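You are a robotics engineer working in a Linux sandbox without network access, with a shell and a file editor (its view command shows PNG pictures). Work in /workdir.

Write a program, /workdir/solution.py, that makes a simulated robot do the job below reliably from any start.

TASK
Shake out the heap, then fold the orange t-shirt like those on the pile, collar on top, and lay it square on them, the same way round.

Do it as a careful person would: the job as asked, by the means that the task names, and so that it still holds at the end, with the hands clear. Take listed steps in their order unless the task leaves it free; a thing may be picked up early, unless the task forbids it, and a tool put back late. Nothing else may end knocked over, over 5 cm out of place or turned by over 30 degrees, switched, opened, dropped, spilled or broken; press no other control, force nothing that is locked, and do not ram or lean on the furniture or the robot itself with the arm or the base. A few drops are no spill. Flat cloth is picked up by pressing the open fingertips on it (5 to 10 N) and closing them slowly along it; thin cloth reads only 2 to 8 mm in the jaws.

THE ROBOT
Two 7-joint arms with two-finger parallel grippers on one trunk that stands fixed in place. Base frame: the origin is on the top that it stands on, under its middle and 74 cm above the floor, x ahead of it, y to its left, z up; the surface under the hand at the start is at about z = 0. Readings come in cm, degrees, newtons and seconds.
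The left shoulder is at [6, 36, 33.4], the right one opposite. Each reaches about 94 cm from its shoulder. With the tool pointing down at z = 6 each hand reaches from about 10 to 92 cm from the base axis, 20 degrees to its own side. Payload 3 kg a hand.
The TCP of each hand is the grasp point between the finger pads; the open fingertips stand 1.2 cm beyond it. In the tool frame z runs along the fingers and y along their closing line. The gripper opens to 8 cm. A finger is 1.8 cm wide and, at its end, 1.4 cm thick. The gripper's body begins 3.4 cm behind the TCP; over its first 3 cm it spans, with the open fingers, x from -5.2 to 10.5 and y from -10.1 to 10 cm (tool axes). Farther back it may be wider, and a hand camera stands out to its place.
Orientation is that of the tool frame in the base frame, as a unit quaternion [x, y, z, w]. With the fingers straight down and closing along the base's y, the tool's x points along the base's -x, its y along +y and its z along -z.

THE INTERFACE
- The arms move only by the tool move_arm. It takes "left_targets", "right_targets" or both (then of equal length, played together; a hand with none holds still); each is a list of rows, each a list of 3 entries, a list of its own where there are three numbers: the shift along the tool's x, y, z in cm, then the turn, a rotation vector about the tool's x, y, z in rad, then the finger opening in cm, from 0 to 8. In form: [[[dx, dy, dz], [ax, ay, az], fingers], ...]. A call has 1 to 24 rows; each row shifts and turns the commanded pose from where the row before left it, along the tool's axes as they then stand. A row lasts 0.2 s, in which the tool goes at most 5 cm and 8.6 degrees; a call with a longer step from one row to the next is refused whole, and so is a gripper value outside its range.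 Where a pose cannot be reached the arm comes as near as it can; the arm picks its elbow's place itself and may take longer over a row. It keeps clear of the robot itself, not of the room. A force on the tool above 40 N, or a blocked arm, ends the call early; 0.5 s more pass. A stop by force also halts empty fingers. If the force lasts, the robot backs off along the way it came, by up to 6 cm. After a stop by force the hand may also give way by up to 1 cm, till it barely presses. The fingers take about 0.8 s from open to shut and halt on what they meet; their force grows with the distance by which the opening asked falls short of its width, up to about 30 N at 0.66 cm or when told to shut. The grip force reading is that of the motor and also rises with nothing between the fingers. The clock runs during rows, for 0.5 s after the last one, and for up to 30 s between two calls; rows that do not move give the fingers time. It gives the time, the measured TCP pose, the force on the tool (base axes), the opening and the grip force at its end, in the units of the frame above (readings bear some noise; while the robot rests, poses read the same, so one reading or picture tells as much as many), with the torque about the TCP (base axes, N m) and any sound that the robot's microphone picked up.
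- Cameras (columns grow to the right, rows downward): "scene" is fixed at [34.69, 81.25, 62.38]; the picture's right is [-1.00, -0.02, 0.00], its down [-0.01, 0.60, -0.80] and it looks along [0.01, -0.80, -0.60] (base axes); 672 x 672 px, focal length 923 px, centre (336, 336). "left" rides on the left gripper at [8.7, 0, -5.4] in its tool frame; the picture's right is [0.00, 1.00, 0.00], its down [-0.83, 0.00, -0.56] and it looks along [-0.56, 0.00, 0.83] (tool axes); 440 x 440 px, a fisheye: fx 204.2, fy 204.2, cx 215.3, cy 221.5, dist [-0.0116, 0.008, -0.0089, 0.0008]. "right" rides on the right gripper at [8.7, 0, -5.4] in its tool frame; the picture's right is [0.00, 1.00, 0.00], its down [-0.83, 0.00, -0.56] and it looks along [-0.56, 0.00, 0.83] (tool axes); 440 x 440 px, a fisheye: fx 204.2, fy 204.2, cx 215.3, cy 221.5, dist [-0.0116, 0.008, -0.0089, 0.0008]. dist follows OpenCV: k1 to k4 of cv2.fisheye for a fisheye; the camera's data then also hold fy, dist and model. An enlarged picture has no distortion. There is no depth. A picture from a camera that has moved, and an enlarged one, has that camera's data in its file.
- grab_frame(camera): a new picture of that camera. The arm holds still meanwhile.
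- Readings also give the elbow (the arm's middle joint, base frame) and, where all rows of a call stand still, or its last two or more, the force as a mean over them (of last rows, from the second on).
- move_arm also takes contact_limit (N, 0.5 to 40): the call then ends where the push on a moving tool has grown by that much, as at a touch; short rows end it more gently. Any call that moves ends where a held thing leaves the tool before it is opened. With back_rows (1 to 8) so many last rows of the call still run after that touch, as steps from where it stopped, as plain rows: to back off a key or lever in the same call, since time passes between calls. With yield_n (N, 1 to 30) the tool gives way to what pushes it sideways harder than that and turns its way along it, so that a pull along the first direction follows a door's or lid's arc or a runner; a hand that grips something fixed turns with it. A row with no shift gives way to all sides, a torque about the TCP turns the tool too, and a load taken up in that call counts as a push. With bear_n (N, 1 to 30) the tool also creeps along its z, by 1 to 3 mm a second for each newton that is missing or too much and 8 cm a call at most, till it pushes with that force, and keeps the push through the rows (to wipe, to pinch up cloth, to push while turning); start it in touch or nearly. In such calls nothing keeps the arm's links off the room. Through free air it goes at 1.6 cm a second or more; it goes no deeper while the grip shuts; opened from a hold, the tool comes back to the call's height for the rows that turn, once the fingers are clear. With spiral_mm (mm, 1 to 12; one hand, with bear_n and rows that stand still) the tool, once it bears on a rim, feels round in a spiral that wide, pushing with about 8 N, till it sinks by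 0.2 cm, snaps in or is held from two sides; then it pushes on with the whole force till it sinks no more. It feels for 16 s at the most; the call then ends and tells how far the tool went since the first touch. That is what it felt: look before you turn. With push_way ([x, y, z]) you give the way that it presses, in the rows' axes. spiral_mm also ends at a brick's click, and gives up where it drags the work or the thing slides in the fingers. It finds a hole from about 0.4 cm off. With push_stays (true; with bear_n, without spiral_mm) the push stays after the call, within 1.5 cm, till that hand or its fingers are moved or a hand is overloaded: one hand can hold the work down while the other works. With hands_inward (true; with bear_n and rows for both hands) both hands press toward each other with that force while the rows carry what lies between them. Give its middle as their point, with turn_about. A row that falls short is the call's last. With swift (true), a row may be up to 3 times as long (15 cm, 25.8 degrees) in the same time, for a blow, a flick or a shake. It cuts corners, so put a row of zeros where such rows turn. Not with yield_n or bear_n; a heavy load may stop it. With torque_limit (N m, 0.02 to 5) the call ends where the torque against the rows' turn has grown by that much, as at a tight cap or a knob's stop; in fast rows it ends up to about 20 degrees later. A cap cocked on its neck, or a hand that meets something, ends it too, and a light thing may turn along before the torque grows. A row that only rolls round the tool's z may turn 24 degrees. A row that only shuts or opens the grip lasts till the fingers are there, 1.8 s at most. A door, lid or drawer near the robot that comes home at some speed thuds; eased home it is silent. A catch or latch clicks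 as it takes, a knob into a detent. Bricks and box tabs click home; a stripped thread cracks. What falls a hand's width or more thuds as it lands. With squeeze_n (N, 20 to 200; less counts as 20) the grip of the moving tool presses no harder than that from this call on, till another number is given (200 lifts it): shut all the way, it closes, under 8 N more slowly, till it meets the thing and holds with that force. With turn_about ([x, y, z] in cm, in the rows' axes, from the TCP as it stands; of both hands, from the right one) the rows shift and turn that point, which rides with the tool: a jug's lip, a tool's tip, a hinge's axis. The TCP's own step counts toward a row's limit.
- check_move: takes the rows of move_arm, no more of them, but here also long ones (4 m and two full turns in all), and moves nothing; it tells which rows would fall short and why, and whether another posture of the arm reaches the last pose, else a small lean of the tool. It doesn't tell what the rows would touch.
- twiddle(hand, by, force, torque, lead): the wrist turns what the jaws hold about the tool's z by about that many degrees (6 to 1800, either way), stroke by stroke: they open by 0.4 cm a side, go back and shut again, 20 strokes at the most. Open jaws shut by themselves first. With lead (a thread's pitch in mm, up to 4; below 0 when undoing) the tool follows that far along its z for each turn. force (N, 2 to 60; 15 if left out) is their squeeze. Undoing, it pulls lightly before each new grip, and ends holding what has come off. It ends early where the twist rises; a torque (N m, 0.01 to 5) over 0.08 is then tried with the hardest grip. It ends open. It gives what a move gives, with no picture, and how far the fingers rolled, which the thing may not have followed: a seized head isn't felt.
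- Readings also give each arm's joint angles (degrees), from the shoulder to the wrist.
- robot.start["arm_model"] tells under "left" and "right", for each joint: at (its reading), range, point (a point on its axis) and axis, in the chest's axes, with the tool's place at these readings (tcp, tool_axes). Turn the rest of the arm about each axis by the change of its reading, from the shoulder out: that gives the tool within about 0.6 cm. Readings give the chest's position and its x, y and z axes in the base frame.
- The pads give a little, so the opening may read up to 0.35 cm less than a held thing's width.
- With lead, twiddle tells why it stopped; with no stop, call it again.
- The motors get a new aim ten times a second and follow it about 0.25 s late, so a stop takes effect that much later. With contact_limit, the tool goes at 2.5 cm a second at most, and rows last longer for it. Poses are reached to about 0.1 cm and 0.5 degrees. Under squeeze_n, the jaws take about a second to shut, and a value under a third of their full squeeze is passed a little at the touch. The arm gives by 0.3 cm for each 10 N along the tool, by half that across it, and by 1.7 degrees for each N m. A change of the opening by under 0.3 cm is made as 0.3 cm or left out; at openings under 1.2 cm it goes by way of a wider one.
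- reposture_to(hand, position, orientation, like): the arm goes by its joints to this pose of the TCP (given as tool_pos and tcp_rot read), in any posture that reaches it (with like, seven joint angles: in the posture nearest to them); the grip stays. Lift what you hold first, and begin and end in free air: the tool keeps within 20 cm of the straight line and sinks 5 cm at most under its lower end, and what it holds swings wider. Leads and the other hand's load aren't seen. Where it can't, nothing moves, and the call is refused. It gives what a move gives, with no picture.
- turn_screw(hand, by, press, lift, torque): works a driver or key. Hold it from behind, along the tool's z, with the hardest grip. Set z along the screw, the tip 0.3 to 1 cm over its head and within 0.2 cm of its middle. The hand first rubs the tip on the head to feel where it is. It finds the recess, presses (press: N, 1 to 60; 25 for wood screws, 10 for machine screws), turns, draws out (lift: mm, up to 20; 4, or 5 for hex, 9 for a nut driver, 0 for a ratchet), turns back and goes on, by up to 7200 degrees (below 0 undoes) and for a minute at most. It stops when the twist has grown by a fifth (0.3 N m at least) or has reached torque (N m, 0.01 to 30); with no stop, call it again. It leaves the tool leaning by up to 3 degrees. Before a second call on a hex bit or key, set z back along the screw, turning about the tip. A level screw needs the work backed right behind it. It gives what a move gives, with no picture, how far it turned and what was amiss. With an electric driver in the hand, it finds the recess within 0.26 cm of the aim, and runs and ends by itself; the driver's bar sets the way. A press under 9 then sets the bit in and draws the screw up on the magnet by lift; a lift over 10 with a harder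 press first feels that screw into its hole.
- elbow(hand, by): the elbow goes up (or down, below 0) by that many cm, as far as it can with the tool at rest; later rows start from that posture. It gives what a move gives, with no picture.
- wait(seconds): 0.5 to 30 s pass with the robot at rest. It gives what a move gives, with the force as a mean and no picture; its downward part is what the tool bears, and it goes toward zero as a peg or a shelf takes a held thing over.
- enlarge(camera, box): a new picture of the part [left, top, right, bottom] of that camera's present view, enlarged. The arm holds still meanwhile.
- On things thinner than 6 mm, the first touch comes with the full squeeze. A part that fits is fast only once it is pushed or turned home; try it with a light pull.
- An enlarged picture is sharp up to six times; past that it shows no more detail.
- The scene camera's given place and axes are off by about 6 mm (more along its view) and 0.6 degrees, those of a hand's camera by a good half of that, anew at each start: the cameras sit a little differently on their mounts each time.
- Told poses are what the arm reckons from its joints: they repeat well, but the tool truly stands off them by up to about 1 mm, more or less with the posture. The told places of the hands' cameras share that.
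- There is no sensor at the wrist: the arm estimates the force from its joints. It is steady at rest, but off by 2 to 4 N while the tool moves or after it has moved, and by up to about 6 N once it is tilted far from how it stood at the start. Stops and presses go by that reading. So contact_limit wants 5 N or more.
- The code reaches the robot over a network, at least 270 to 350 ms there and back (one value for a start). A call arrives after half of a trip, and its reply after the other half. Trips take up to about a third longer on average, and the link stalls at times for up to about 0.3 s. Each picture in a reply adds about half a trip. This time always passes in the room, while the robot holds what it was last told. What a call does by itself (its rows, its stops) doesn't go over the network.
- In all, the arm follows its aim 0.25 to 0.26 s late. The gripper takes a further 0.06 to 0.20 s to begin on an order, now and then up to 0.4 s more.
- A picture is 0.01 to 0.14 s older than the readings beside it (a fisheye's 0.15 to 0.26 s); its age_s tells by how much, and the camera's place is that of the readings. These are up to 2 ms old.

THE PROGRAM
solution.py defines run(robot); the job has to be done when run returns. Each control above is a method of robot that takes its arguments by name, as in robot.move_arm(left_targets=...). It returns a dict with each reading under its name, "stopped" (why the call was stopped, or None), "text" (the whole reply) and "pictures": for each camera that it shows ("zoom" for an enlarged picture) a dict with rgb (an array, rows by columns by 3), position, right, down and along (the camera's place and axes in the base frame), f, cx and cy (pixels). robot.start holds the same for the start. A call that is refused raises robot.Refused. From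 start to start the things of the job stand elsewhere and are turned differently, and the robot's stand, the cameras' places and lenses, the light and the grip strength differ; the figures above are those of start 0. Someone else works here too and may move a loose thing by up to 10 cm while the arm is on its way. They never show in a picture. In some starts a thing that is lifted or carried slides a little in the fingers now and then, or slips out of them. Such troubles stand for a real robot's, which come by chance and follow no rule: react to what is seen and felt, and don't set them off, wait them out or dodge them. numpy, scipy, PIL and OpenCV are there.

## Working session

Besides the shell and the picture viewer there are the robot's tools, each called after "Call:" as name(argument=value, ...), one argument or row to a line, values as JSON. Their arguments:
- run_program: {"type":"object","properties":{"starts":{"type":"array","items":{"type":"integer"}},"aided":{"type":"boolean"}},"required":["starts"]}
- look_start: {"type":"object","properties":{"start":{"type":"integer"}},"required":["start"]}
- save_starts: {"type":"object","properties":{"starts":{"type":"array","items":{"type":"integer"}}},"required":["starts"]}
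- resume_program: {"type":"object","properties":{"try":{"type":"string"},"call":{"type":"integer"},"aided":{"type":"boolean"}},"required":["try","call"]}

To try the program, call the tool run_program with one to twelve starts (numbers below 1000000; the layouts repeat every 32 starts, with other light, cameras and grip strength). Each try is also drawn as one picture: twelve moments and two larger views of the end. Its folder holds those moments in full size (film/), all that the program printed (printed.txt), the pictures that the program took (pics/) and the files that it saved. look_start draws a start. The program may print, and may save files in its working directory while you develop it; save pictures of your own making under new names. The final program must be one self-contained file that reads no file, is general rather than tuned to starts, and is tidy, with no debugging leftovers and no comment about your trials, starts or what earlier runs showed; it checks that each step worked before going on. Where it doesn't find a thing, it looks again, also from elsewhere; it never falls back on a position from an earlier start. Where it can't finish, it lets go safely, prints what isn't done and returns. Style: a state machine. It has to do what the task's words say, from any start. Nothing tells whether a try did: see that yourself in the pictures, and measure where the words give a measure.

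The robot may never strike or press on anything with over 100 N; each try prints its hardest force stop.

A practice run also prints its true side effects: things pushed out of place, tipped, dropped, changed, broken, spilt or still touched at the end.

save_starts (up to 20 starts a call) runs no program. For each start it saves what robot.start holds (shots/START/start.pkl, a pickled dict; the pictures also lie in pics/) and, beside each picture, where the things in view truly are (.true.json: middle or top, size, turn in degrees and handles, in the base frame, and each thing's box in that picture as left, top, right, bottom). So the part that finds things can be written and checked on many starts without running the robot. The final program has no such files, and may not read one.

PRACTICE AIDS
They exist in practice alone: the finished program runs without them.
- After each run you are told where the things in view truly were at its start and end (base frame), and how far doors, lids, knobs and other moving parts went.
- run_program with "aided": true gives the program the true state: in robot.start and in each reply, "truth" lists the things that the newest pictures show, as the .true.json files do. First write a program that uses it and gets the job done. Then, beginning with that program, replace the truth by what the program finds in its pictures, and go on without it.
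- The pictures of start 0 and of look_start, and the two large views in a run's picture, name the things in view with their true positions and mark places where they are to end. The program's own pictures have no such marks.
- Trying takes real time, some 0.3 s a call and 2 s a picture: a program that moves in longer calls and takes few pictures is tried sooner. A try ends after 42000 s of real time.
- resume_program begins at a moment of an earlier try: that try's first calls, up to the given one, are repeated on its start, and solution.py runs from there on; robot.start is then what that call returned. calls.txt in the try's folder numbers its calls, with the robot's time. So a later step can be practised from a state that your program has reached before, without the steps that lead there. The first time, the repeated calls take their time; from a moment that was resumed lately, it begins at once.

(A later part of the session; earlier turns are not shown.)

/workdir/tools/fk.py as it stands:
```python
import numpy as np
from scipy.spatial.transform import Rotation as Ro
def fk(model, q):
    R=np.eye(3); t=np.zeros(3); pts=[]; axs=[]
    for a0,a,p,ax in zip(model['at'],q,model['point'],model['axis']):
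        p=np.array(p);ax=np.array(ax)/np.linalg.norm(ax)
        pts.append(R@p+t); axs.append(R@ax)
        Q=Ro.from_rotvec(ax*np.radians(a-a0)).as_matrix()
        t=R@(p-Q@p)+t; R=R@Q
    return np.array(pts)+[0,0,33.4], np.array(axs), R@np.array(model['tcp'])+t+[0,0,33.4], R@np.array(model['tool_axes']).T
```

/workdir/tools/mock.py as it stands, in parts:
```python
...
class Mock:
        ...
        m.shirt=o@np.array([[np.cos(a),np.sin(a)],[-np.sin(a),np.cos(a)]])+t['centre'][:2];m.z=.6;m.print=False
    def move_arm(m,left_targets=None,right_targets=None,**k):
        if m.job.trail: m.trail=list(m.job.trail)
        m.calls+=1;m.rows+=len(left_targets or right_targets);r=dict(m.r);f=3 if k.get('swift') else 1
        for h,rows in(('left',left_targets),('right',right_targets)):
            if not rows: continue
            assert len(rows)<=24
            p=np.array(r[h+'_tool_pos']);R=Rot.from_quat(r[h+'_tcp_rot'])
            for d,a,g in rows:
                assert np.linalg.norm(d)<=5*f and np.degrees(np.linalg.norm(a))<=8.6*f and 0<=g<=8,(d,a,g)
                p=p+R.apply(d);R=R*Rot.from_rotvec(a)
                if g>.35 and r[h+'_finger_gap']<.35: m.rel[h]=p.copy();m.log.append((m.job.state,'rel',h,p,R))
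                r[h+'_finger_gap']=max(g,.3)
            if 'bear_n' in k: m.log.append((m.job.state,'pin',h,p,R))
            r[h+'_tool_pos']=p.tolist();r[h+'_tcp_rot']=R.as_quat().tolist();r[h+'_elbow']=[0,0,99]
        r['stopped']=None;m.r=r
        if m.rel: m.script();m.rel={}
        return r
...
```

View /workdir/viz/a.png

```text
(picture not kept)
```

```bash
cd /workdir && for s in 387 389 391 398 400 406 394 386; do echo "#### $s"; grep -E "spread|packet Box|excess|hem Hem|TROUBLE|variant" runs/026_start$s/notes.txt | sed 's/Spread//; s/Box//' | cut -c1-140; done
```

```text
#### 387
variant relay False loose True
   hem Hem(middle=([33. , -1.4]), up=([1., 0.]), width=(31.35), error=(0.84), length=43.0)
   spread (top=([19.2,  2. ]), down=([1., 0.]), length=43.0, collar_shows=False)
   spread (top=([20.9,  0.1]), down=([1. , 0.1]), length=40.57, collar_shows=True)
   spread (top=([21.1,  0.2]), down=([1. , 0.1]), length=40.74, collar_shows=True)
   spread (top=([21.3, -0.1]), down=([1. , 0.1]), length=40.78, collar_shows=True)
   packet (centre=([32.4,  1.1]), forward=([-1. , -0.1]), length=(22.93), width=(18.38))
   excess 0.5 off [-26.3  33.5] turn -162.0 pile 21.5 17.4 sun False
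   packet (centre=([ 52.6, -36.6]), forward=([ 1. , -0.2]), length=(23.55), width=(19.41))
   excess 0.9 off [0.5 0.2] turn 0.4 pile 21.5 17.4 sun [-13.3  -0.4]
#### 389
variant relay False loose False
   hem Hem(middle=([44.1,  8. ]), up=([ 1. , -0.2]), width=(30.53), error=(3.95), length=43.0)
   spread (top=([14.9,  0. ]), down=([1., 0.]), length=43.0, collar_shows=False)
   spread (top=([15.6, -2.8]), down=([1. , 0.1]), length=42.83, collar_shows=True)
   spread (top=([15.8, -2.8]), down=([1. , 0.1]), length=42.86, collar_shows=True)
   spread (top=([15.9, -2.9]), down=([1. , 0.1]), length=43.27, collar_shows=True)
   packet (centre=([26.8, -1.7]), forward=([-1. , -0.1]), length=(21.56), width=(18.15))
   excess 0.9 off [-15.3  40.7] turn -169.3 pile 21.3 17.4 sun False
   packet (centre=([ 36.4, -43.9]), forward=([ 1. , -0.2]), length=(21.63), width=(18.60))
   excess 0.9 off [-0.5  0. ] turn -1.7 pile 21.3 17.4 sun [-12.4  -0.2]
#### 391
variant relay True loose True
   hem Hem(middle=([28.7, -0.4]), up=([1., 0.]), width=(31.48), error=(0.85), length=43.0)
   spread (top=([14.7,  4.3]), down=([1., 0.]), length=43.0, collar_shows=False)
   spread (top=([19. ,  3.5]), down=([ 1., -0.]), length=39.03, collar_shows=True)
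   spread (top=([19.2,  3.5]), down=([ 1., -0.]), length=39.02, collar_shows=True)
   spread (top=([19.3,  3.4]), down=([ 1., -0.]), length=39.07, collar_shows=True)
   packet (centre=([29.9,  3. ]), forward=([-1. ,  0.1]), length=(21.13), width=(17.58))
   excess 1.0 off [-19.3  34.3] turn 182.9 pile 21.2 17.2 sun False
   packet (centre=([ 42.1, -34.2]), forward=([ 1. , -0.1]), length=(23.14), width=(18.70))
   excess 1.2 off [-0.1  0.1] turn 6.1 pile 21.2 17.2 sun [-14.3   0.5]
#### 398
variant relay False loose True
   hem Hem(middle=([34.3,  6.9]), up=([1., 0.]), width=(30.68), error=(0.91), length=43.0)
   spread (top=([19.2, 11.5]), down=([1., 0.]), length=43.0, collar_shows=False)
   spread (top=([21.4, 14.6]), down=([ 1., -0.]), length=41.31, collar_shows=True)
   spread (top=([21.4, 14.6]), down=([ 1., -0.]), length=42.16, collar_shows=True)
   spread (top=([21.6, 14.6]), down=([ 1., -0.]), length=42.47, collar_shows=True)
   packet (centre=([33.4, 14.5]), forward=([-1. ,  0.1]), length=(23.32), width=(17.13))
   excess 1.6 off [-28.4  34.6] turn 205.7 pile 21.2 17.2 sun False
   packet (centre=([ 41.4, -30.3]), forward=([ 0.8, -0.5]), length=(23.79), width=(18.66))
   excess 0.9 off [ 0.8 -0.3] turn -2.2 pile 21.2 17.2 sun [-12.6   0.7]
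#### 400
variant relay False loose False
   hem Hem(middle=([31.5,  6.8]), up=([1. , 0.1]), width=(31.41), error=(0.67), length=43.0)
   spread (top=([19.2, 13.1]), down=([1., 0.]), length=43.0, collar_shows=False)
   spread (top=([20.1, 12.7]), down=([ 1., -0.]), length=42.34, collar_shows=True)
   spread (top=([20.2, 12.8]), down=([ 1., -0.]), length=42.89, collar_shows=True)
   spread (top=([20.5, 12.7]), down=([ 1., -0.]), length=43.05, collar_shows=True)
   packet (centre=([30.9, 12.3]), forward=([-1.,  0.]), length=(19.86), width=(17.98))
   excess 0.5 off [-26.6  33. ] turn 193.1 pile 21.2 17.2 sun False
   packet (centre=([ 47.5, -25.9]), forward=([ 1. , -0.3]), length=(19.77), width=(19.92))
   excess 1.8 off [-1.2 -0. ] turn -3.8 pile 21.2 17.2 sun [-13.    0.5]
#### 406
variant relay True loose False
   hem Hem(middle=([35.4,  3.2]), up=([ 1., -0.]), width=(32.11), error=(0.92), length=43.0)
   spread (top=([19.2,  0. ]), down=([1., 0.]), length=43.0, collar_shows=False)
   spread (top=([21.3, -1.5]), down=([1., 0.]), length=40.92, collar_shows=True)
   spread (top=([21.5, -1.3]), down=([1. , 0.1]), length=41.38, collar_shows=True)
   spread (top=([21.5, -1.4]), down=([1. , 0.1]), length=41.38, collar_shows=True)
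   packet (centre=([31.9, -0.4]), forward=([-1. , -0.1]), length=(22.07), width=(17.62))
   excess 1.2 off [-16.4  42. ] turn -180.8 pile 21.3 17.4 sun False
   packet (centre=([ 55.2, -40.5]), forward=([1., 0.]), length=(21.91), width=(18.95))
   excess 1.7 off [ 0.5 -1.2] turn -7.2 pile 21.3 17.4 sun [-13.5  -2.3]
#### 394
variant relay False loose False
   hem Hem(middle=([25.9, -1.2]), up=([1. , 0.1]), width=(31.28), error=(0.65), length=43.0)
   spread (top=([10.4,  3.1]), down=([1., 0.]), length=43.0, collar_shows=False)
   spread (top=([13.6,  4.1]), down=([ 1., -0.]), length=39.74, collar_shows=True)
   spread (top=([13.7,  4. ]), down=([ 1., -0.]), length=40.57, collar_shows=True)
   spread (top=([13.8,  4.1]), down=([ 1., -0.]), length=40.43, collar_shows=True)
   packet (centre=([25. ,  3.9]), forward=([-1. ,  0.1]), length=(22.26), width=(17.76))
   excess 0.6 off [ 6.2 40.9] turn 154.7 pile 21.2 17.2 sun False
   TROUBLE a hand did not get to its place
   TROUBLE a hand did not get to its place
   TROUBLE a hand did not get to its place
   TROUBLE a hand did not get to its place
   TROUBLE a hand did not get to its place
   excess 0.6 off [ 6.2 40.9] turn 154.7 pile 21.2 17.2 sun False
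#### 386
variant relay True loose False
   hem Hem(middle=([30.5,  0.7]), up=([ 1., -0.]), width=(31.39), error=(1.06), length=43.0)
   TROUBLE a pinch came up empty
   hem Hem(middle=([30.4,  0.8]), up=([ 1., -0.]), width=(31.16), error=(0.77), length=43.0)
   spread (top=([14.7,  1.1]), down=([1., 0.]), length=43.0, collar_shows=False)
   spread (top=([17.8, -1. ]), down=([1., 0.]), length=41.04, collar_shows=True)
   spread (top=([18.3, -0.5]), down=([1., 0.]), length=40.69, collar_shows=True)
   spread (top=([18.5, -0.6]), down=([1., 0.]), length=41.28, collar_shows=True)
   TROUBLE a pinch came up empty
   spread (top=([18.5, -0.5]), down=([1., 0.]), length=41.35, collar_shows=True)
   packet (centre=([29.3,  0.1]), forward=([-1. , -0.2]), length=(22.19), width=(17.28))
   excess 1.7 off [ 7.4 38.7] turn -193.4 pile 21.1 17.3 sun False
   TROUBLE a pinch came up empty
   packet (centre=([31.2,  2.7]), forward=([-0.9, -0.3]), length=(22.94), width=(17.12))
   excess 1.7 off [10.2 40.2] turn -186.0 pile 21.2 17.3 sun False
   TROUBLE a pinch came up empty
   packet (centre=([31.2,  2.7]), forward=([-0.9, -0.3]), length=(22.50), width=(17.57))
   excess 1.7 off [10.4 40.2] turn -187.1 pile 21.3 17.3 sun False
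```

```bash
cd /workdir && for s in 384 393 395 413; do echo "#### $s"; grep -E "==|spread|packet Box|excess|hem Hem|TROUBLE|variant|cuffs" runs/026_start$s/notes.txt | sed 's/Spread//; s/Box//; s/array//g' | grep -v "== \(survey\|inspect\|hang\|recover\)" | cut -c1-170; done
```

```text
#### 384
variant relay False loose True
   hem Hem(middle=([31.2, -2.7]), up=([1. , 0.3]), width=(31.48), error=(4.53), length=43.0)
== turn_over call 19 t 38.5 real 748
   spread (top=([14.9,  2.2]), down=([1., 0.]), length=43.0, collar_shows=False)
   hem Hem(middle=([60.1,  7.3]), up=([-0.9,  0.3]), width=31.2, error=0.0, length=41)
   spread (top=([34.8, 16.4]), down=([ 0.9, -0.3]), length=33.29, collar_shows=False)
   cuffs [([13.5, 10.3]), ([13.6,  9.2])] over [([24.8, 12.7]), ([24.9, 11.3])]
== turn_over call 34 t 83.6 real 1488
   TROUBLE a pinch came up empty
   spread (top=([35.5, 20. ]), down=([ 0.8, -0.6]), length=36.43, collar_shows=False)
   cuffs [([17.6, 13.8]), ([13.4,  8.6])] over [([17.6, 13.8, 24.2, 13.1]), ([], dtype=float64)]
#### 393
variant relay False loose True
== shake_open call 20 t 45.1 real 876
== shake_open call 30 t 77.2 real 1508
   hem Hem(middle=([17. ,  0.5]), up=([ 1., -0.]), width=(32.06), error=(2.43), length=43.0)
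== turn_over call 40 t 108.9 real 2130
   spread (top=([8.2, 0. ]), down=([1., 0.]), length=43.0, collar_shows=False)
   spread (top=([15.4, -2.8]), down=([ 1., -0.]), length=38.90, collar_shows=True)
   cuffs [([13.4, 23.3]), ([13.6, 17.7])] over [([13.4, 23.3, 34.4, 14.6]), ([13.6, 17.7, 34.6, 14.7])]
== fold_side call 52 t 146.6 real 2752
   TROUBLE a pinch came up empty
   spread (top=([15.6, -2.6]), down=([ 1., -0.]), length=38.59, collar_shows=True)
   cuffs [([13.4, 23.2]), ([13.6, 17.8])] over [([13.4, 23.2, 34.4, 14.8]), ([13.6, 17.8, 34.5, 14.6])]
== fold_side call 63 t 171.1 real 3002
   TROUBLE a hand did not get to its place
   spread (top=([15.8, -2.2]), down=([ 1., -0.]), length=38.39, collar_shows=True)
   cuffs [([13.6, 23.2]), ([13.5, 18.1])] over [([13.6, 23.2, 34.1, 14.9]), ([13.5, 18.1, 34.2, 14.8])]
== fold_side call 76 t 204.7 real 3435
   TROUBLE the left hand has no room for its next move
   spread (top=([15.8, -2.2]), down=([ 1., -0.]), length=38.40, collar_shows=True)
   cuffs [([13.4, 23.2]), ([13.5, 18.1])] over [([13.4, 23.2, 34.2, 14.9]), ([13.5, 18.1, 34.2, 14.8])]
== fold_side call 79 t 207.9 real 3451
   TROUBLE the left hand has no room for its next move
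   spread (top=([15.8, -2.2]), down=([ 1., -0.]), length=38.37, collar_shows=True)
   cuffs [([13.4, 23.2]), ([13.5, 18.1])] over [([13.4, 23.2, 34.2, 14.9]), ([13.5, 18.1, 34.1, 14.8])]
#### 395
variant relay False loose False
== shake_open call 20 t 40.5 real 777
== shake_open call 30 t 71.6 real 1371
   TROUBLE a pinch came up empty
== shake_open call 39 t 92.4 real 1636
   hem Hem(middle=([19.5, -2.5]), up=([1., 0.]), width=(31.53), error=(0.89), length=43.0)
== turn_over call 50 t 126.8 real 2356
   spread (top=([4.7, 0. ]), down=([1., 0.]), length=43.0, collar_shows=False)
   spread (top=([11.5, -0.9]), down=([1., 0.]), length=37.84, collar_shows=True)
   cuffs [([13.5, 23.9]), ([13.4, 22.9])] over [([13.5, 23.9, 33.4, 15.1]), ([13.4, 22.9, 33.5, 15. ])]
== fold_side call 62 t 165.5 real 2936
   TROUBLE a pinch came up empty
   spread (top=([11.6, -0.6]), down=([1., 0.]), length=37.73, collar_shows=True)
   cuffs [([13.5, 23.8]), ([13.5, 23.1])] over [([13.5, 23.8, 33.3, 14.5]), ([13.5, 23.1, 33.1, 14.7])]
== fold_side call 71 t 190.5 real 3185
   TROUBLE stopped in row 19 (right hand): the force on the tool passed its limit at 49 N (the readings are from after the stop) (hand on the other arm); the commanded po
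   spread (top=([11.6, -0.5]), down=([ 1., -0.]), length=37.74, collar_shows=True)
   cuffs [([13.5, 23.8]), ([13.5, 23.1])] over [([13.5, 23.8, 33.2, 14.6]), ([13.5, 23.1, 33.3, 14.8])]
== fold_side call 75 t 201.4 real 3232
   TROUBLE stopped in row 18 (left hand): the force on the tool passed its limit at 56 N (the readings are from after the stop) (hand on the other arm); the commanded pos
   spread (top=([11.6, -0.5]), down=([ 1., -0.]), length=37.74, collar_shows=True)
   cuffs [([13.5, 23.8]), ([13.5, 23.1])] over [([13.5, 23.8, 33.3, 14.6]), ([13.5, 23.1, 33.4, 14.8])]
== fold_side call 79 t 212.4 real 3280
   spread (top=([11.7, -0.6]), down=([1., 0.]), length=37.54, collar_shows=True)
   cuffs [([13.5,  8. ]), ([13.5, 22.9])] over [([], dtype=float64), ([13.5, 22.9, 33.1, 16. ])]
== fold_side call 89 t 237.7 real 3601
   spread (top=([11.7, -0.7]), down=([ 1., -0.]), length=37.41, collar_shows=True)
   cuffs [([13.4,  8.8]), ([13.4,  8.1])] over [([33.1, 12.2]), ([33.2, 11.1])]
== fold_side call 97 t 255.6 real 3951
#### 413
variant relay False loose True
== shake_open call 20 t 41.8 real 752
== shake_open call 30 t 71.5 real 1307
   hem Hem(middle=([15.9, -1.6]), up=([1., 0.]), width=(31.67), error=(0.83), length=43.0)
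== turn_over call 41 t 101.6 real 1852
   spread (top=([5.1, 0. ]), down=([1., 0.]), length=43.0, collar_shows=False)
   hem Hem(middle=([47. ,  6.7]), up=([-1. , -0.1]), width=31.2, error=0.0, length=41)
   spread (top=([16.2,  3.3]), down=([1. , 0.1]), length=33.58, collar_shows=False)
   cuffs [([13.6, 10.8]), ([13.5, 22.1])] over [([28.8, 13.3]), ([13.5, 22.1, 28.8, 11.4])]
== turn_over call 54 t 142.1 real 2416
   spread (top=([7.1, 0. ]), down=([1., 0.]), length=43.0, collar_shows=False)
   spread (top=([28.2,  2.5]), down=([ 1. , -0.1]), length=22.02, collar_shows=False)
   cuffs [([13.6, 12.4]), ([12. , 16.8])] over [([13.6, 12.4]), ([12. , 16.8])]
```

```bash
cd /workdir && echo 386; sed -n '/^29 /,/^47 /p;/^68 /,/^81 /p;/^89 /,/^101 /p' runs/026_start386/log.txt | sed 's/move_arm//' | cut -c1-200; echo 394;  sed -n '/^71 /,$p' runs/026_start394/log.txt | sed 's/move_arm//' | cut -c1-260
```

```text
386
29 turn_over  t=84.9 n=17 L(40.0,7.5,25.5) g5.7 F(0.2,1.9,0.9) J(38,-12,2,144,1,48) R(34.1,-21.3,25.5) g5.7 F(1.1,-0.8,1.1) J(62,-41,-37,161,-24,60)  
30 turn_over  t=89.0 n=16 L(32.5,15.0,13.0) g3.51 F(1.3,3.3,1.3) J(50,-8,-12,163,-5,32) R(32.3,-13.7,12.9) g3.54 F(1.6,-0.3,1.3) J(101,-14,-66,160,-25,36)  
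31 turn_over  t=91.2 n=5 L(32.9,14.9,2.5) g3.51 F(0.4,4.1,1.9) J(43,16,-4,155,28,23) R(32.9,-13.6,2.5) g3.54 F(1.3,0.1,0.1) J(83,23,-38,151,51,32)  
32 turn_over  t=94.6 n=13 L(32.4,13.4,1.7) g0.06 F(-1.1,1.9,1.9) J(44,18,-2,154,29,22) R(32.4,-12.0,1.8) g0.33 F(0.3,-1.8,0.9) J(82,24,-35,150,53,32)  
33 recover  t=95.6 n=1 L(32.4,13.4,2.7) g0.06 F(-0.6,1.6,1.9) J(44,16,-3,154,28,23) R(32.4,-12.0,2.7) g0.33 F(1.0,-2.0,-1.3) J(83,22,-36,150,50,32)  
34 recover  t=98.3 n=8 L(33.2,13.5,11.7) g2.97 F(-0.3,4.2,2.2) J(44,-1,-7,156,14,38) R(33.3,-12.0,11.7) g3.03 F(0.6,-1.8,1.7) J(90,0,-52,155,16,38)  
35 inspect  t=102.8 n=17 L(41.4,7.0,25.5) g5.46 F(-0.3,2.8,1.6) J(38,-5,-0,135,7,58) R(34.5,-20.2,25.4) g5.52 F(0.9,-0.6,0.8) J(56,-33,-30,158,-12,61)  
36 inspect  t=106.8 n=16 L(49.5,0.7,38.0) g7.98 F(-0.3,2.6,-0.5) J(36,6,1,103,6,80) R(35.9,-28.4,37.9) g8.01 F(0.2,1.0,1.3) J(30,-40,-14,146,-6,83)  
39 turn_over  t=117.9 n=17 L(40.8,7.9,25.4) g5.76 F(-1.8,2.4,1.0) J(43,-11,-4,144,-1,47) R(33.9,-21.0,25.5) g5.7 F(0.3,-0.4,0.7) J(55,-38,-29,162,-18,58)  
40 turn_over  t=121.9 n=16 L(32.1,15.1,12.9) g3.48 F(0.4,0.8,1.0) J(56,-8,-20,163,6,33) R(32.0,-13.7,12.9) g3.51 F(0.7,0.3,0.9) J(86,-10,-48,162,-16,34)  
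41 turn_over  t=123.8 n=5 L(32.5,15.2,2.5) g3.48 F(-0.7,2.4,0.9) J(57,17,-16,155,36,25) R(32.5,-13.6,2.5) g3.51 F(1.4,-0.1,1.0) J(76,20,-31,152,48,29)  
42 turn_over  t=127.2 n=13 L(32.2,13.5,1.8) g0.24 F(-0.3,1.9,1.5) J(57,19,-13,153,38,24) R(32.2,-12.1,1.8) g0.39 F(1.2,-2.4,1.1) J(75,22,-28,150,50,29)  
43 turn_over  t=131.8 n=18 L(28.4,14.4,52.8) g0.24 F(0.6,1.1,0.0) J(46,-43,-1,128,-1,94) R(28.5,-12.0,52.8) g0.39 F(-0.1,2.3,0.2) J(66,-41,-12,126,-8,94)  
44 turn_over  t=134.2 n=8 L(28.5,14.2,52.8) g0.24 F(0.2,1.2,0.8) J(47,-42,-2,128,-1,94) R(28.5,-12.0,52.8) g0.39 F(0.2,0.6,-0.2) J(66,-41,-12,126,-8,94)  
45 turn_over  t=135.6 n=3 L(28.5,14.2,48.8) g0.24 F(-1.1,2.7,-0.1) J(46,-44,-2,135,-1,89) R(28.5,-12.0,48.8) g0.39 F(0.2,1.7,0.8) J(65,-42,-12,133,-8,89)  
46 turn_over  t=138.6 n=11 L(55.6,14.3,2.8) g0.27 F(-1.6,-1.6,0.2) J(26,32,-2,126,-8,25) R(55.7,-11.9,2.8) g0.45 F(-0.4,3.8,2.0) J(43,35,-16,121,23,32)  
47 turn_over  t=141.0 n=8 L(55.6,14.2,11.6) g3.0 F(-0.2,0.0,-0.6) J(26,20,-1,127,-7,35) R(56.0,-12.0,11.7) g3.0 F(0.9,0.1,0.0) J(48,24,-23,123,17,41)  
68 fold_hem  t=194.8 n=11 L(54.4,7.7,13.0) g3.54 F(-0.4,3.0,1.2) J(19,19,10,128,12,28) R(53.6,-7.4,13.0) g3.51 F(1.7,-2.0,2.4) J(28,18,2,131,39,27)  
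69 fold_hem  t=196.6 n=5 L(54.7,7.9,3.1) g3.54 F(-0.2,3.6,2.6) J(22,34,6,121,7,28) R(53.9,-8.4,3.6) g3.51 F(1.5,-0.9,3.0) J(20,33,6,122,47,33)  
70 fold_hem  t=200.0 n=13 L(53.9,7.0,2.1) g0.24 F(0.4,3.8,2.7) J(24,35,7,121,7,26) R(54.4,-7.1,3.1) g0.0 F(0.9,-2.0,1.1) J(21,34,6,120,47,33)  
71 recover  t=200.9 n=1 L(53.8,7.0,3.1) g0.24 F(-1.8,1.4,0.5) J(23,33,7,122,7,27) R(54.3,-7.1,4.0) g0.0 F(2.3,-2.2,0.8) J(22,33,6,120,46,34)  
72 recover  t=208.5 n=8 L(54.1,7.2,12.1) g3.03 F(0.6,0.3,2.1) J(22,22,7,124,7,37) R(54.9,-8.4,12.7) g3.0 F(0.9,-1.4,0.0) J(22,21,3,124,41,42)  
73 inspect_sides  t=211.8 n=11 L(43.1,-0.2,37.9) g8.01 F(-0.5,2.4,-0.5) J(32,-2,10,113,7,77) R(36.0,-29.2,38.0) g7.98 F(1.5,0.1,0.9) J(24,-40,-10,146,-4,83)  
76 fold_hem  t=219.0 n=13 L(49.6,3.5,25.5) g5.79 F(-1.7,1.0,2.2) J(29,3,7,127,6,47) R(45.6,-18.1,25.5) g5.79 F(-1.0,-1.6,1.3) J(48,-17,-27,149,3,43)  
77 fold_hem  t=222.5 n=12 L(56.1,7.0,12.9) g3.51 F(0.0,2.9,2.1) J(27,20,3,129,-4,20) R(55.0,-7.0,13.0) g3.48 F(0.1,-0.1,1.8) J(48,20,-16,129,27,25)  
78 fold_hem  t=224.8 n=6 L(55.9,7.8,3.3) g3.51 F(-2.4,1.7,0.8) J(3,36,23,128,-6,8) R(54.6,-7.1,3.2) g3.48 F(1.3,1.6,2.4) J(54,35,-19,127,22,12)  
79 fold_hem  t=228.2 n=13 L(55.3,6.7,2.5) g0.3 F(1.6,2.8,0.3) J(6,37,22,127,-6,7) R(55.5,-6.4,2.1) g0.51 F(0.8,-0.3,1.5) J(53,38,-18,124,22,13)  
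80 fold_hem  t=231.8 n=14 L(30.4,6.3,4.1) g0.3 F(0.9,3.0,1.2) J(6,20,37,153,6,19) R(30.7,-7.0,4.1) g0.51 F(2.0,-1.9,1.8) J(44,16,-0,151,89,32)  
81 fold_hem  t=239.2 n=8 L(31.1,6.6,13.0) g2.49 F(0.1,1.6,2.9) J(-3,-1,50,153,25,37) R(31.4,-8.5,12.6) g2.52 F(1.8,-3.3,-0.4) J(43,-2,-2,159,69,35)  
89 stack  t=259.0 n=17 L(37.1,9.0,13.0) g5.88 F(0.8,3.9,0.1) J(32,2,6,152,27,31) R(40.0,-5.0,12.9) g5.91 F(0.9,-1.8,1.4) J(-1,12,35,141,41,40)  
90 stack  t=260.8 n=5 L(37.6,9.1,3.5) g5.88 F(-1.4,2.0,-1.2) J(36,19,4,146,13,23) R(41.2,-7.0,3.9) g5.91 F(-0.2,-2.0,-0.2) J(-9,31,36,138,58,32)  
91 stack  t=264.1 n=13 L(34.6,8.6,1.9) g0.42 F(-0.4,1.6,3.7) J(37,21,6,149,15,18) R(38.2,-6.8,3.5) g0.0 F(1.3,-4.2,0.5) J(-10,31,39,142,64,29)  
92 recover  t=265.1 n=1 L(34.5,8.6,2.8) g0.42 F(0.8,2.3,0.3) J(37,19,6,150,15,19) R(38.1,-6.9,4.4) g0.0 F(-0.6,-4.2,0.1) J(-10,29,40,143,64,30)  
93 recover  t=267.5 n=8 L(35.0,8.5,11.9) g3.03 F(1.0,2.7,-1.3) J(37,3,5,151,11,34) R(39.1,-8.8,12.6) g3.0 F(-0.4,-4.0,0.3) J(-14,11,41,147,61,44)  
94 inspect_packet  t=272.4 n=20 L(36.1,20.0,38.0) g8.01 F(0.5,2.5,0.1) J(20,-33,4,142,6,81) R(43.1,-38.0,38.1) g7.98 F(-0.6,1.5,0.0) J(-16,-27,12,136,4,80)  
96 inspect_packet  t=275.7 n=6 L(34.0,0.3,38.0) g8.01 F(0.7,0.9,0.6) J(27,-15,20,126,13,76) R(36.1,-28.7,37.9) g7.98 F(1.8,-0.3,1.1) J(-9,-41,17,146,12,84)  
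99 stack  t=284.1 n=21 L(38.0,12.7,13.0) g5.91 F(0.4,1.2,2.6) J(30,-0,4,154,27,33) R(42.8,-0.7,12.9) g6.0 F(1.2,-0.9,1.0) J(10,19,29,129,15,45)  
100 stack  t=285.9 n=5 L(38.6,12.6,3.6) g5.91 F(-1.2,3.8,1.1) J(35,18,1,148,15,22) R(43.5,-1.6,3.6) g6.0 F(1.0,-2.9,2.6) J(6,32,31,132,23,23)  
101 stack  t=289.2 n=13 L(35.9,11.8,2.0) g0.33 F(-1.1,3.3,1.1) J(36,20,4,151,17,17) R(40.8,-2.1,3.1) g0.0 F(2.0,-1.2,0.2) J(4,32,34,137,25,19)  
394
71 stack  t=195.1 n=17 L(35.2,10.4,13.0) g6.17 F(-1.7,1.5,0.1) J(49,-1,-9,155,19,32) R(33.8,-4.2,13.0) g5.89 F(1.3,-1.0,-0.4) J(28,2,19,151,29,29)  
72 stack  t=197.1 n=6 L(35.6,10.1,3.6) g6.16 F(-1.5,1.8,-1.1) J(54,18,-11,148,16,26) R(34.7,-5.8,4.2) g5.89 F(0.2,0.9,2.9) J(20,20,22,146,66,24)  
73 stack  t=200.5 n=13 L(32.8,10.5,2.1) g0.29 F(-1.0,1.1,5.1) J(54,19,-8,152,18,21) R(31.8,-5.0,3.6) g0.58 F(2.6,2.2,0.6) J(21,20,26,148,73,20)  
74 stack  t=206.2 n=20 L(43.2,-24.9,28.8) g0.25 F(-2.4,0.0,0.2) J(58,27,-1,90,7,55) R(48.8,-39.1,28.8) g0.58 F(0.6,1.5,1.2) J(16,-17,-25,143,10,55)  
75 stack  t=212.6 n=15 L(25.0,-31.6,8.6) g0.25 F(-2.9,1.5,0.3) J(56,43,18,101,21,26) R(30.4,-45.9,8.6) g0.56 F(1.3,1.2,2.7) J(-87,-22,72,174,89,38)  
76 stack  t=214.1 n=8 L(25.1,-31.6,8.7) g1.15 F(-2.9,3.0,-2.1) J(56,43,18,101,21,26) R(30.4,-45.9,8.6) g1.19 F(1.2,1.0,2.8) J(-87,-22,72,174,89,38)  [('right hand out of reach, approached as far as the arm can', 'row 1 (row 1: joint 4, 7 at its end (1 is at th
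77 recover  t=215.6 n=1 L(25.1,-31.6,9.8) g3.55 F(-4.5,-0.3,-1.9) J(56,42,18,101,21,27) R(30.5,-46.0,8.8) g3.47 F(1.3,0.0,2.4) J(-88,-24,73,174,90,41)  [('right hand out of reach, approached as far as the arm can', 'row 1 (row 1: joint 4, 7 at its end (1 is at
78 recover  t=217.1 n=8 L(25.1,-31.6,9.8) g3.26 F(-4.6,-0.1,-1.9) J(56,42,18,101,21,27) R(30.6,-46.0,9.0) g3.47 F(1.6,-0.1,0.5) J(-88,-27,75,174,90,44)  [('right hand out of reach, approached as far as the arm can', 'row 1 (row 1: joint 4, 7 at its end (1 is a
79 recover  t=218.7 n=1 L(25.1,-31.5,10.7) g2.95 F(-2.2,2.5,-0.4) J(56,40,18,102,21,27) R(30.6,-46.0,9.2) g2.99 F(2.0,1.0,1.2) J(-89,-29,75,174,90,46)  [('right hand out of reach, approached as far as the arm can', 'row 1 (row 1: joint 4, 7 at its end (1 is at
80 recover  t=220.4 n=8 L(25.2,-31.6,10.8) g2.95 F(-3.5,-0.3,-0.7) J(38,46,37,102,-7,26) R(30.7,-46.1,9.4) g2.99 F(1.5,0.8,0.5) J(-89,-32,76,174,90,48)  [('right hand out of reach, approached as far as the arm can', 'row 1 (row 1: joint 4 at its end (1 is at t
81 recover  t=221.5 n=1 L(25.1,-31.6,10.8) g2.95 F(-3.5,-0.3,-0.4) J(38,46,37,102,-7,26) R(30.8,-46.1,9.7) g2.99 F(0.9,-0.6,0.6) J(-90,-35,77,174,91,52)  [('right hand out of reach, approached as far as the arm can', 'row 1 (row 1: joint 4 at its end (1 is at 
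82 recover  t=223.6 n=8 L(25.2,-31.6,10.8) g2.95 F(-3.0,0.3,0.1) J(38,46,37,102,-7,26) R(30.8,-46.5,10.5) g2.99 F(1.2,0.5,1.3) J(-91,-42,77,174,90,59)  [('right hand out of reach, approached as far as the arm can', 'row 6 (row 6: joint 4 at its end (1 is at th
83 check elbow t=225.1 n=0 L(25.2,-31.6,10.8) g2.95 F(-2.7,0.7,-0.2) J(48,42,26,102,10,26) R(30.8,-46.6,10.5) g2.99 F(1.3,0.7,1.6) J(-91,-42,77,174,90,59)  
84 check elbow t=226.3 n=0 L(25.2,-31.6,10.8) g2.95 F(-2.5,1.0,-0.5) J(48,42,26,102,10,26) R(30.8,-46.5,10.5) g2.99 F(1.8,-1.4,1.7) J(-89,-37,74,174,88,54)  [('right hand out of reach, approached as far as the arm can', 'row 1')]
85 check  t=230.1 n=15 L(26.2,-26.8,15.4) g3.74 F(-1.4,1.1,-0.6) J(30,39,44,106,-20,42) R(31.6,-45.4,15.8) g3.78 F(0.5,1.0,1.0) J(-87,-39,71,160,41,70)  [('left hand out of reach, approached as far as the arm can', 'row 6 (row 6: the arm would meet the other a
86 check  t=234.0 n=14 L(43.2,-1.5,23.0) g7.99 F(-2.8,1.0,0.2) J(-8,8,50,128,9,48) R(33.3,-44.4,30.6) g7.99 F(0.8,1.2,1.8) J(-89,-61,55,148,39,102)  
```

```bash
cd /workdir && cat tools/pinches.py; head -5 runs/026_start386/calls.txt | cut -c1-300; python3 tools/pinches.py 026 turn_over fold_hem stack | cut -c1-200
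```

```text
# pinches.py RUN.. : every pinch with its lean relative to the drift
import re,glob,pickle,numpy as np,sys
sys.path.insert(0,'/workdir/tools')
from fk import fk
M=pickle.load(open('/workdir/shots/0/start.pkl','rb'))['arm_model']
out=[]
for run in [a for a in sys.argv[1:] if a[0].isdigit()]:
  for d in sorted(glob.glob(f'/workdir/runs/{run}_start*')):
    try: L=open(d+'/log.txt').read().split('\n')
    except: continue
    prev=None
    for l in L:
        m=re.findall(r'([LR])\(([^)]*)\) g([\d.]+) F\(([^)]*)\) J\(([^)]*)\)',l)
        if len(m)<2: continue
        cur={h:(np.array([float(x) for x in p.split(',')]),float(g),[float(x) for x in J.split(',')]) for h,p,g,F,J in m}
        if prev:
            for h in 'LR':
                if prev[h][1]>2.8 and cur[h][1]<1.4 and cur[h][0][2]<9:
                    R=fk(M['left' if h=='L' else 'right'],cur[h][2]+[0])[3]; up=-R[:,2]
                    dp=cur[h][0]-prev[h][0]; dr=dp[:2]-up[:2]/up[2]*dp[2]; u=dr/np.linalg.norm(dr)
                    al=np.degrees(np.arcsin(up[:2]@u)); ac=np.degrees(np.arcsin(up[:2]@[-u[1],u[0]]))
                    out.append((l.split()[1],h,d.split('/')[-1],l.split()[0],cur[h][0],np.linalg.norm(dr),np.degrees(np.arctan2(u[1],u[0])),al,ac,cur[h][1],'STOP' if 'stopped' in l else ''))
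        prev=cur
want=[a for a in sys.argv[1:] if not a[0].isdigit()]
for o in sorted(out,key=lambda o:(o[0],o[1],o[8])):
    if want and o[0] not in want: continue
    print('%-11s %s %s %3s (%5.1f,%5.1f,%.1f) drift %.1f @%4.0f along %3.0f across %3.0f gap %.2f %s'%(*o[:4],*o[4],*o[5:]))
1 1.3 s move_arm
2 5.2 s move_arm
3 5.5 s grab_frame
4 5.9 s grab_frame
5 6.3 s grab_frame
fold_hem    L 026_start386  79 ( 55.3,  6.7,2.5) drift 1.1 @-128 along  -9 across -14 gap 0.30 
fold_hem    L 026_start391  74 ( 55.9,  9.2,2.0) drift 1.1 @ -45 along  -7 across  -8 gap 0.25 
fold_hem    L 026_start387  60 ( 58.7,  9.7,1.7) drift 1.0 @-131 along  -7 across  -8 gap 0.41 
fold_hem    L 026_start389  61 ( 54.4,  6.9,1.6) drift 0.9 @-115 along  -9 across  -4 gap 0.23 
fold_hem    L 026_start406  61 ( 59.7,  7.0,1.5) drift 1.0 @-106 along -10 across  -2 gap 0.27 
fold_hem    L 026_start386  70 ( 53.9,  7.0,2.1) drift 1.1 @-132 along  -7 across   0 gap 0.24 
fold_hem    L 026_start400  61 ( 60.7, 19.0,1.8) drift 1.2 @ -74 along -13 across   8 gap 0.28 
fold_hem    L 026_start398  65 ( 61.3, 19.8,1.7) drift 1.1 @ -66 along -11 across  10 gap 0.25 
fold_hem    L 026_start394  62 ( 50.2,  9.6,2.1) drift 0.9 @ -60 along -12 across  18 gap 0.61 
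fold_hem    R 026_start386  70 ( 54.4, -7.1,3.1) drift 1.2 @  61 along -17 across -20 gap 0.00 
fold_hem    R 026_start406  61 ( 60.5, -5.1,1.9) drift 1.0 @  74 along -15 across -20 gap 0.46 
fold_hem    R 026_start387  60 ( 59.6, -3.7,1.8) drift 1.2 @  74 along -15 across -20 gap 0.27 
fold_hem    R 026_start389  61 ( 55.2, -7.3,1.8) drift 1.0 @  63 along -14 across -17 gap 0.30 
fold_hem    R 026_start386  79 ( 55.5, -6.4,2.1) drift 1.0 @  44 along  -7 across   7 gap 0.51 
fold_hem    R 026_start394  62 ( 49.5, -4.4,2.0) drift 1.1 @ 132 along  -4 across  11 gap 0.25 
fold_hem    R 026_start391  74 ( 55.2, -5.3,2.1) drift 1.0 @ 129 along  -9 across  13 gap 0.30 
fold_hem    R 026_start398  65 ( 61.1,  7.0,1.7) drift 1.0 @ 130 along  -8 across  13 gap 0.15 
fold_hem    R 026_start400  61 ( 60.6,  6.0,2.0) drift 1.2 @ 113 along -10 across  15 gap 0.50 
stack       L 026_start400  71 ( 36.7, 19.8,2.0) drift 2.8 @-178 along -11 across -19 gap 0.80 
stack       L 026_start398  78 ( 41.5, 21.1,2.2) drift 2.6 @ 177 along -10 across  -6 gap 0.38 
stack       L 026_start391  86 ( 37.4,  9.2,2.2) drift 2.6 @ 173 along  -9 across  -1 gap 0.35 
stack       L 026_start389  71 ( 33.1,  6.1,2.0) drift 2.5 @-176 along -10 across  -0 gap 0.83 
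stack       L 026_start387  70 ( 38.9,  9.4,2.0) drift 2.6 @-172 along  -9 across   0 gap 0.76 
stack       L 026_start406  72 ( 37.7,  7.8,1.9) drift 2.7 @-172 along -10 across   1 gap 0.49 
stack       L 026_start386  91 ( 34.6,  8.6,1.9) drift 2.8 @-170 along -10 across   2 gap 0.42 
stack       L 026_start386 101 ( 35.9, 11.8,2.0) drift 2.6 @-162 along  -9 across   3 gap 0.33 
stack       L 026_start394  73 ( 32.8, 10.5,2.1) drift 2.5 @ 174 along -11 across   4 gap 0.29 
stack       R 026_start391  86 ( 35.3, -5.0,2.2) drift 2.7 @ 169 along -10 across  -2 gap 0.90 
stack       R 026_start398  78 ( 40.5,  7.0,1.9) drift 2.6 @ 173 along -10 across   4 gap 0.78 
stack       R 026_start387  70 ( 40.7, -5.5,2.1) drift 2.7 @-173 along -10 across   6 gap 0.64 
stack       R 026_start389  71 ( 34.0, -9.0,2.2) drift 2.8 @ 179 along -15 across  19 gap 0.74 
stack       R 026_start406  72 ( 39.9, -6.9,2.3) drift 2.5 @-177 along -14 across  21 gap 0.65 
stack       R 026_start394  73 ( 31.8, -5.0,3.6) drift 2.8 @ 169 along -18 across  21 gap 0.58 
stack       R 026_start386 101 ( 40.8, -2.1,3.1) drift 2.6 @-165 along  -9 across  23 gap 0.00 
stack       R 026_start400  71 ( 36.6,  4.5,2.0) drift 2.6 @ 177 along -16 across  24 gap 0.75 
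stack       R 026_start386  91 ( 38.2, -6.8,3.5) drift 2.8 @-177 along -16 across  41 gap 0.00 
turn_over   L 026_start413  58 ( 43.6, 17.2,2.3) drift 1.9 @ -57 along -17 across -46 gap 0.30 
turn_over   L 026_start384  37 ( 60.8, 18.8,2.1) drift 1.6 @ -95 along   7 across -29 gap 0.00 
turn_over   L 026_start389  34 ( 48.0, 20.4,1.6) drift 1.6 @ -98 along  -1 across  10 gap 0.30 
turn_over   L 026_start406  33 ( 37.8, 16.5,1.6) drift 1.6 @-105 along  -4 across  14 gap 0.36 
turn_over   L 026_start387  32 ( 34.3, 11.4,1.7) drift 1.7 @ -93 along  -1 across  15 gap 0.36 
turn_over   L 026_start386  32 ( 32.4, 13.4,1.7) drift 1.5 @-101 along  -3 across  15 gap 0.06 
turn_over   L 026_start386  42 ( 32.2, 13.5,1.8) drift 1.7 @ -94 along  -1 across  15 gap 0.24 
turn_over   L 026_start398  36 ( 35.7, 19.7,1.7) drift 1.5 @ -93 along  -0 across  15 gap 0.29 
turn_over   L 026_start394  34 ( 27.2, 11.7,1.7) drift 1.6 @ -91 along  -0 across  19 gap 0.32 
turn_over   L 026_start391  45 ( 30.2, 13.4,1.8) drift 1.6 @ -99 along  -3 across  20 gap 0.28 
turn_over   L 026_start384  23 ( 30.2, 10.6,1.9) drift 1.6 @ -86 along  -3 across  20 gap 0.55 
turn_over   L 026_start400  32 ( 32.6, 20.0,1.8) drift 1.7 @ -94 along  -1 across  20 gap 0.28 
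turn_over   L 026_start395  54 ( 21.1, 11.0,1.9) drift 1.7 @ -93 along  -0 across  20 gap 0.20 
turn_over   L 026_start393  44 ( 19.8, 14.1,2.0) drift 1.7 @ -99 along  -3 across  24 gap 0.22 
turn_over   L 026_start413  45 ( 17.7, 11.9,1.8) drift 1.6 @ -96 along  -3 across  25 gap 0.33 
turn_over   R 026_start413  45 ( 18.3,-14.7,1.8) drift 1.6 @  99 along   1 across -25 gap 0.33 
turn_over   R 026_start393  44 ( 19.1,-13.2,2.0) drift 1.8 @ 105 along  -6 across -24 gap 0.28 
turn_over   R 026_start395  54 ( 22.1,-15.2,1.8) drift 1.6 @ 102 along  -0 across -20 gap 0.31 
turn_over   R 026_start384  23 ( 36.1,-16.4,1.9) drift 1.7 @ 112 along  -1 across -16 gap 0.31 
turn_over   R 026_start387  32 ( 35.7,-13.9,1.7) drift 1.6 @  96 along  -2 across -15 gap 0.38 
turn_over   R 026_start386  32 ( 32.4,-12.0,1.8) drift 1.6 @ 101 along  -3 across -15 gap 0.33 
turn_over   R 026_start391  45 ( 31.0,-13.4,1.7) drift 1.6 @  99 along  -3 across -14 gap 0.25 
turn_over   R 026_start386  42 ( 32.2,-12.1,1.8) drift 1.5 @  95 along  -2 across -14 gap 0.39 
turn_over   R 026_start394  34 ( 28.7,-13.9,1.7) drift 1.6 @ 104 along  -4 across -14 gap 0.25 
turn_over   R 026_start406  33 ( 36.9,-10.3,1.7) drift 1.5 @  99 along  -3 across -14 gap 0.44 
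turn_over   R 026_start400  32 ( 34.6, -6.0,1.6) drift 1.6 @  95 along  -1 across -10 gap 0.42 
turn_over   R 026_start398  36 ( 36.5, -5.8,1.6) drift 1.5 @  99 along  -2 across  -9 gap 0.25 
turn_over   R 026_start389  34 ( 45.0, -4.4,1.6) drift 1.5 @  80 along   1 across  -4 gap 0.41 
turn_over   R 026_start384  37 ( 56.8, -1.8,1.9) drift 1.5 @  70 along   0 across   0 gap 0.35 
turn_over   R 026_start413  58 ( 44.2, -3.6,1.6) drift 1.6 @  92 along   1 across   9 gap 0.42 
```

```bash
cd /workdir && cat tools/rows.py; python3 tools/rows.py 026 386 387 389 391 394 398 400 406 s=11 box=44,66,-22,32 tags=inspect_sides per=3 grid=0
```

```text
# rows.py RUN [starts...] : one row of plan views (zoom pics) per start -> viz/a.png
import sys,glob,re,pickle,numpy as np,cv2
sys.path.insert(0,'/workdir/tools')
from geo import *
run=sys.argv[1]; starts=[int(a) for a in sys.argv[2:] if a.isdigit()]
opt=dict(a.split('=') for a in sys.argv[2:] if '=' in a)
s=float(opt.get('s',3.2)); tags=opt.get('tags','').split(',') if 'tags' in opt else None
x0,x1,y0,y1=[int(v) for v in opt.get('box','5,75,-35,50').split(',')]
z=float(opt.get('z',0.6)); per=int(opt.get('per',7))
dirs=sorted(glob.glob(f'/workdir/runs/{run}_start*'),key=lambda d:int(d.split('start')[1]))
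rows=[]
for d in dirs:
    st=int(d.split('start')[1])
    if starts and st not in starts: continue
    try: P=pickle.load(open(d+'/pics.pkl','rb'))
    except Exception: continue
    ims=[]
    for k,p in enumerate(P):
        last=k+1==len(P) or P[k+1]['call']!=p['call']+1
        if not (p['zoom'] or (last and p['tag']!='survey' and opt.get('all'))): continue
        if tags and p['tag'] not in tags: continue
        im=grid(top(p,z,x0,x1,y0,y1,s),x0,x1,y0,y1,s) if opt.get('grid','1')=='1' else top(p,z,x0,x1,y0,y1,s)
        cv2.putText(im,f"{st} {p['tag']}@{p['call']}",(3,im.shape[0]-6),0,0.5,(255,255,255),1)
        ims.append(im)
    ims=ims[int(opt.get('skip',0)):][:int(opt.get('n',99))]
    if opt.get('flow'): rows+=ims
    elif ims: rows.append(ims[-per:] if opt.get('tail') else ims[:per])
if opt.get('flow'): rows=[rows[i:i+per] for i in range(0,len(rows),per)]
n=max(map(len,rows)); blank=np.zeros_like(rows[0][0])
out=np.vstack([np.hstack(r+[blank]*(n-len(r))) for r in rows])
cv2.imwrite('/workdir/viz/a.png',out[...,::-1]);print(out.shape)
(1936, 1782, 3)
```

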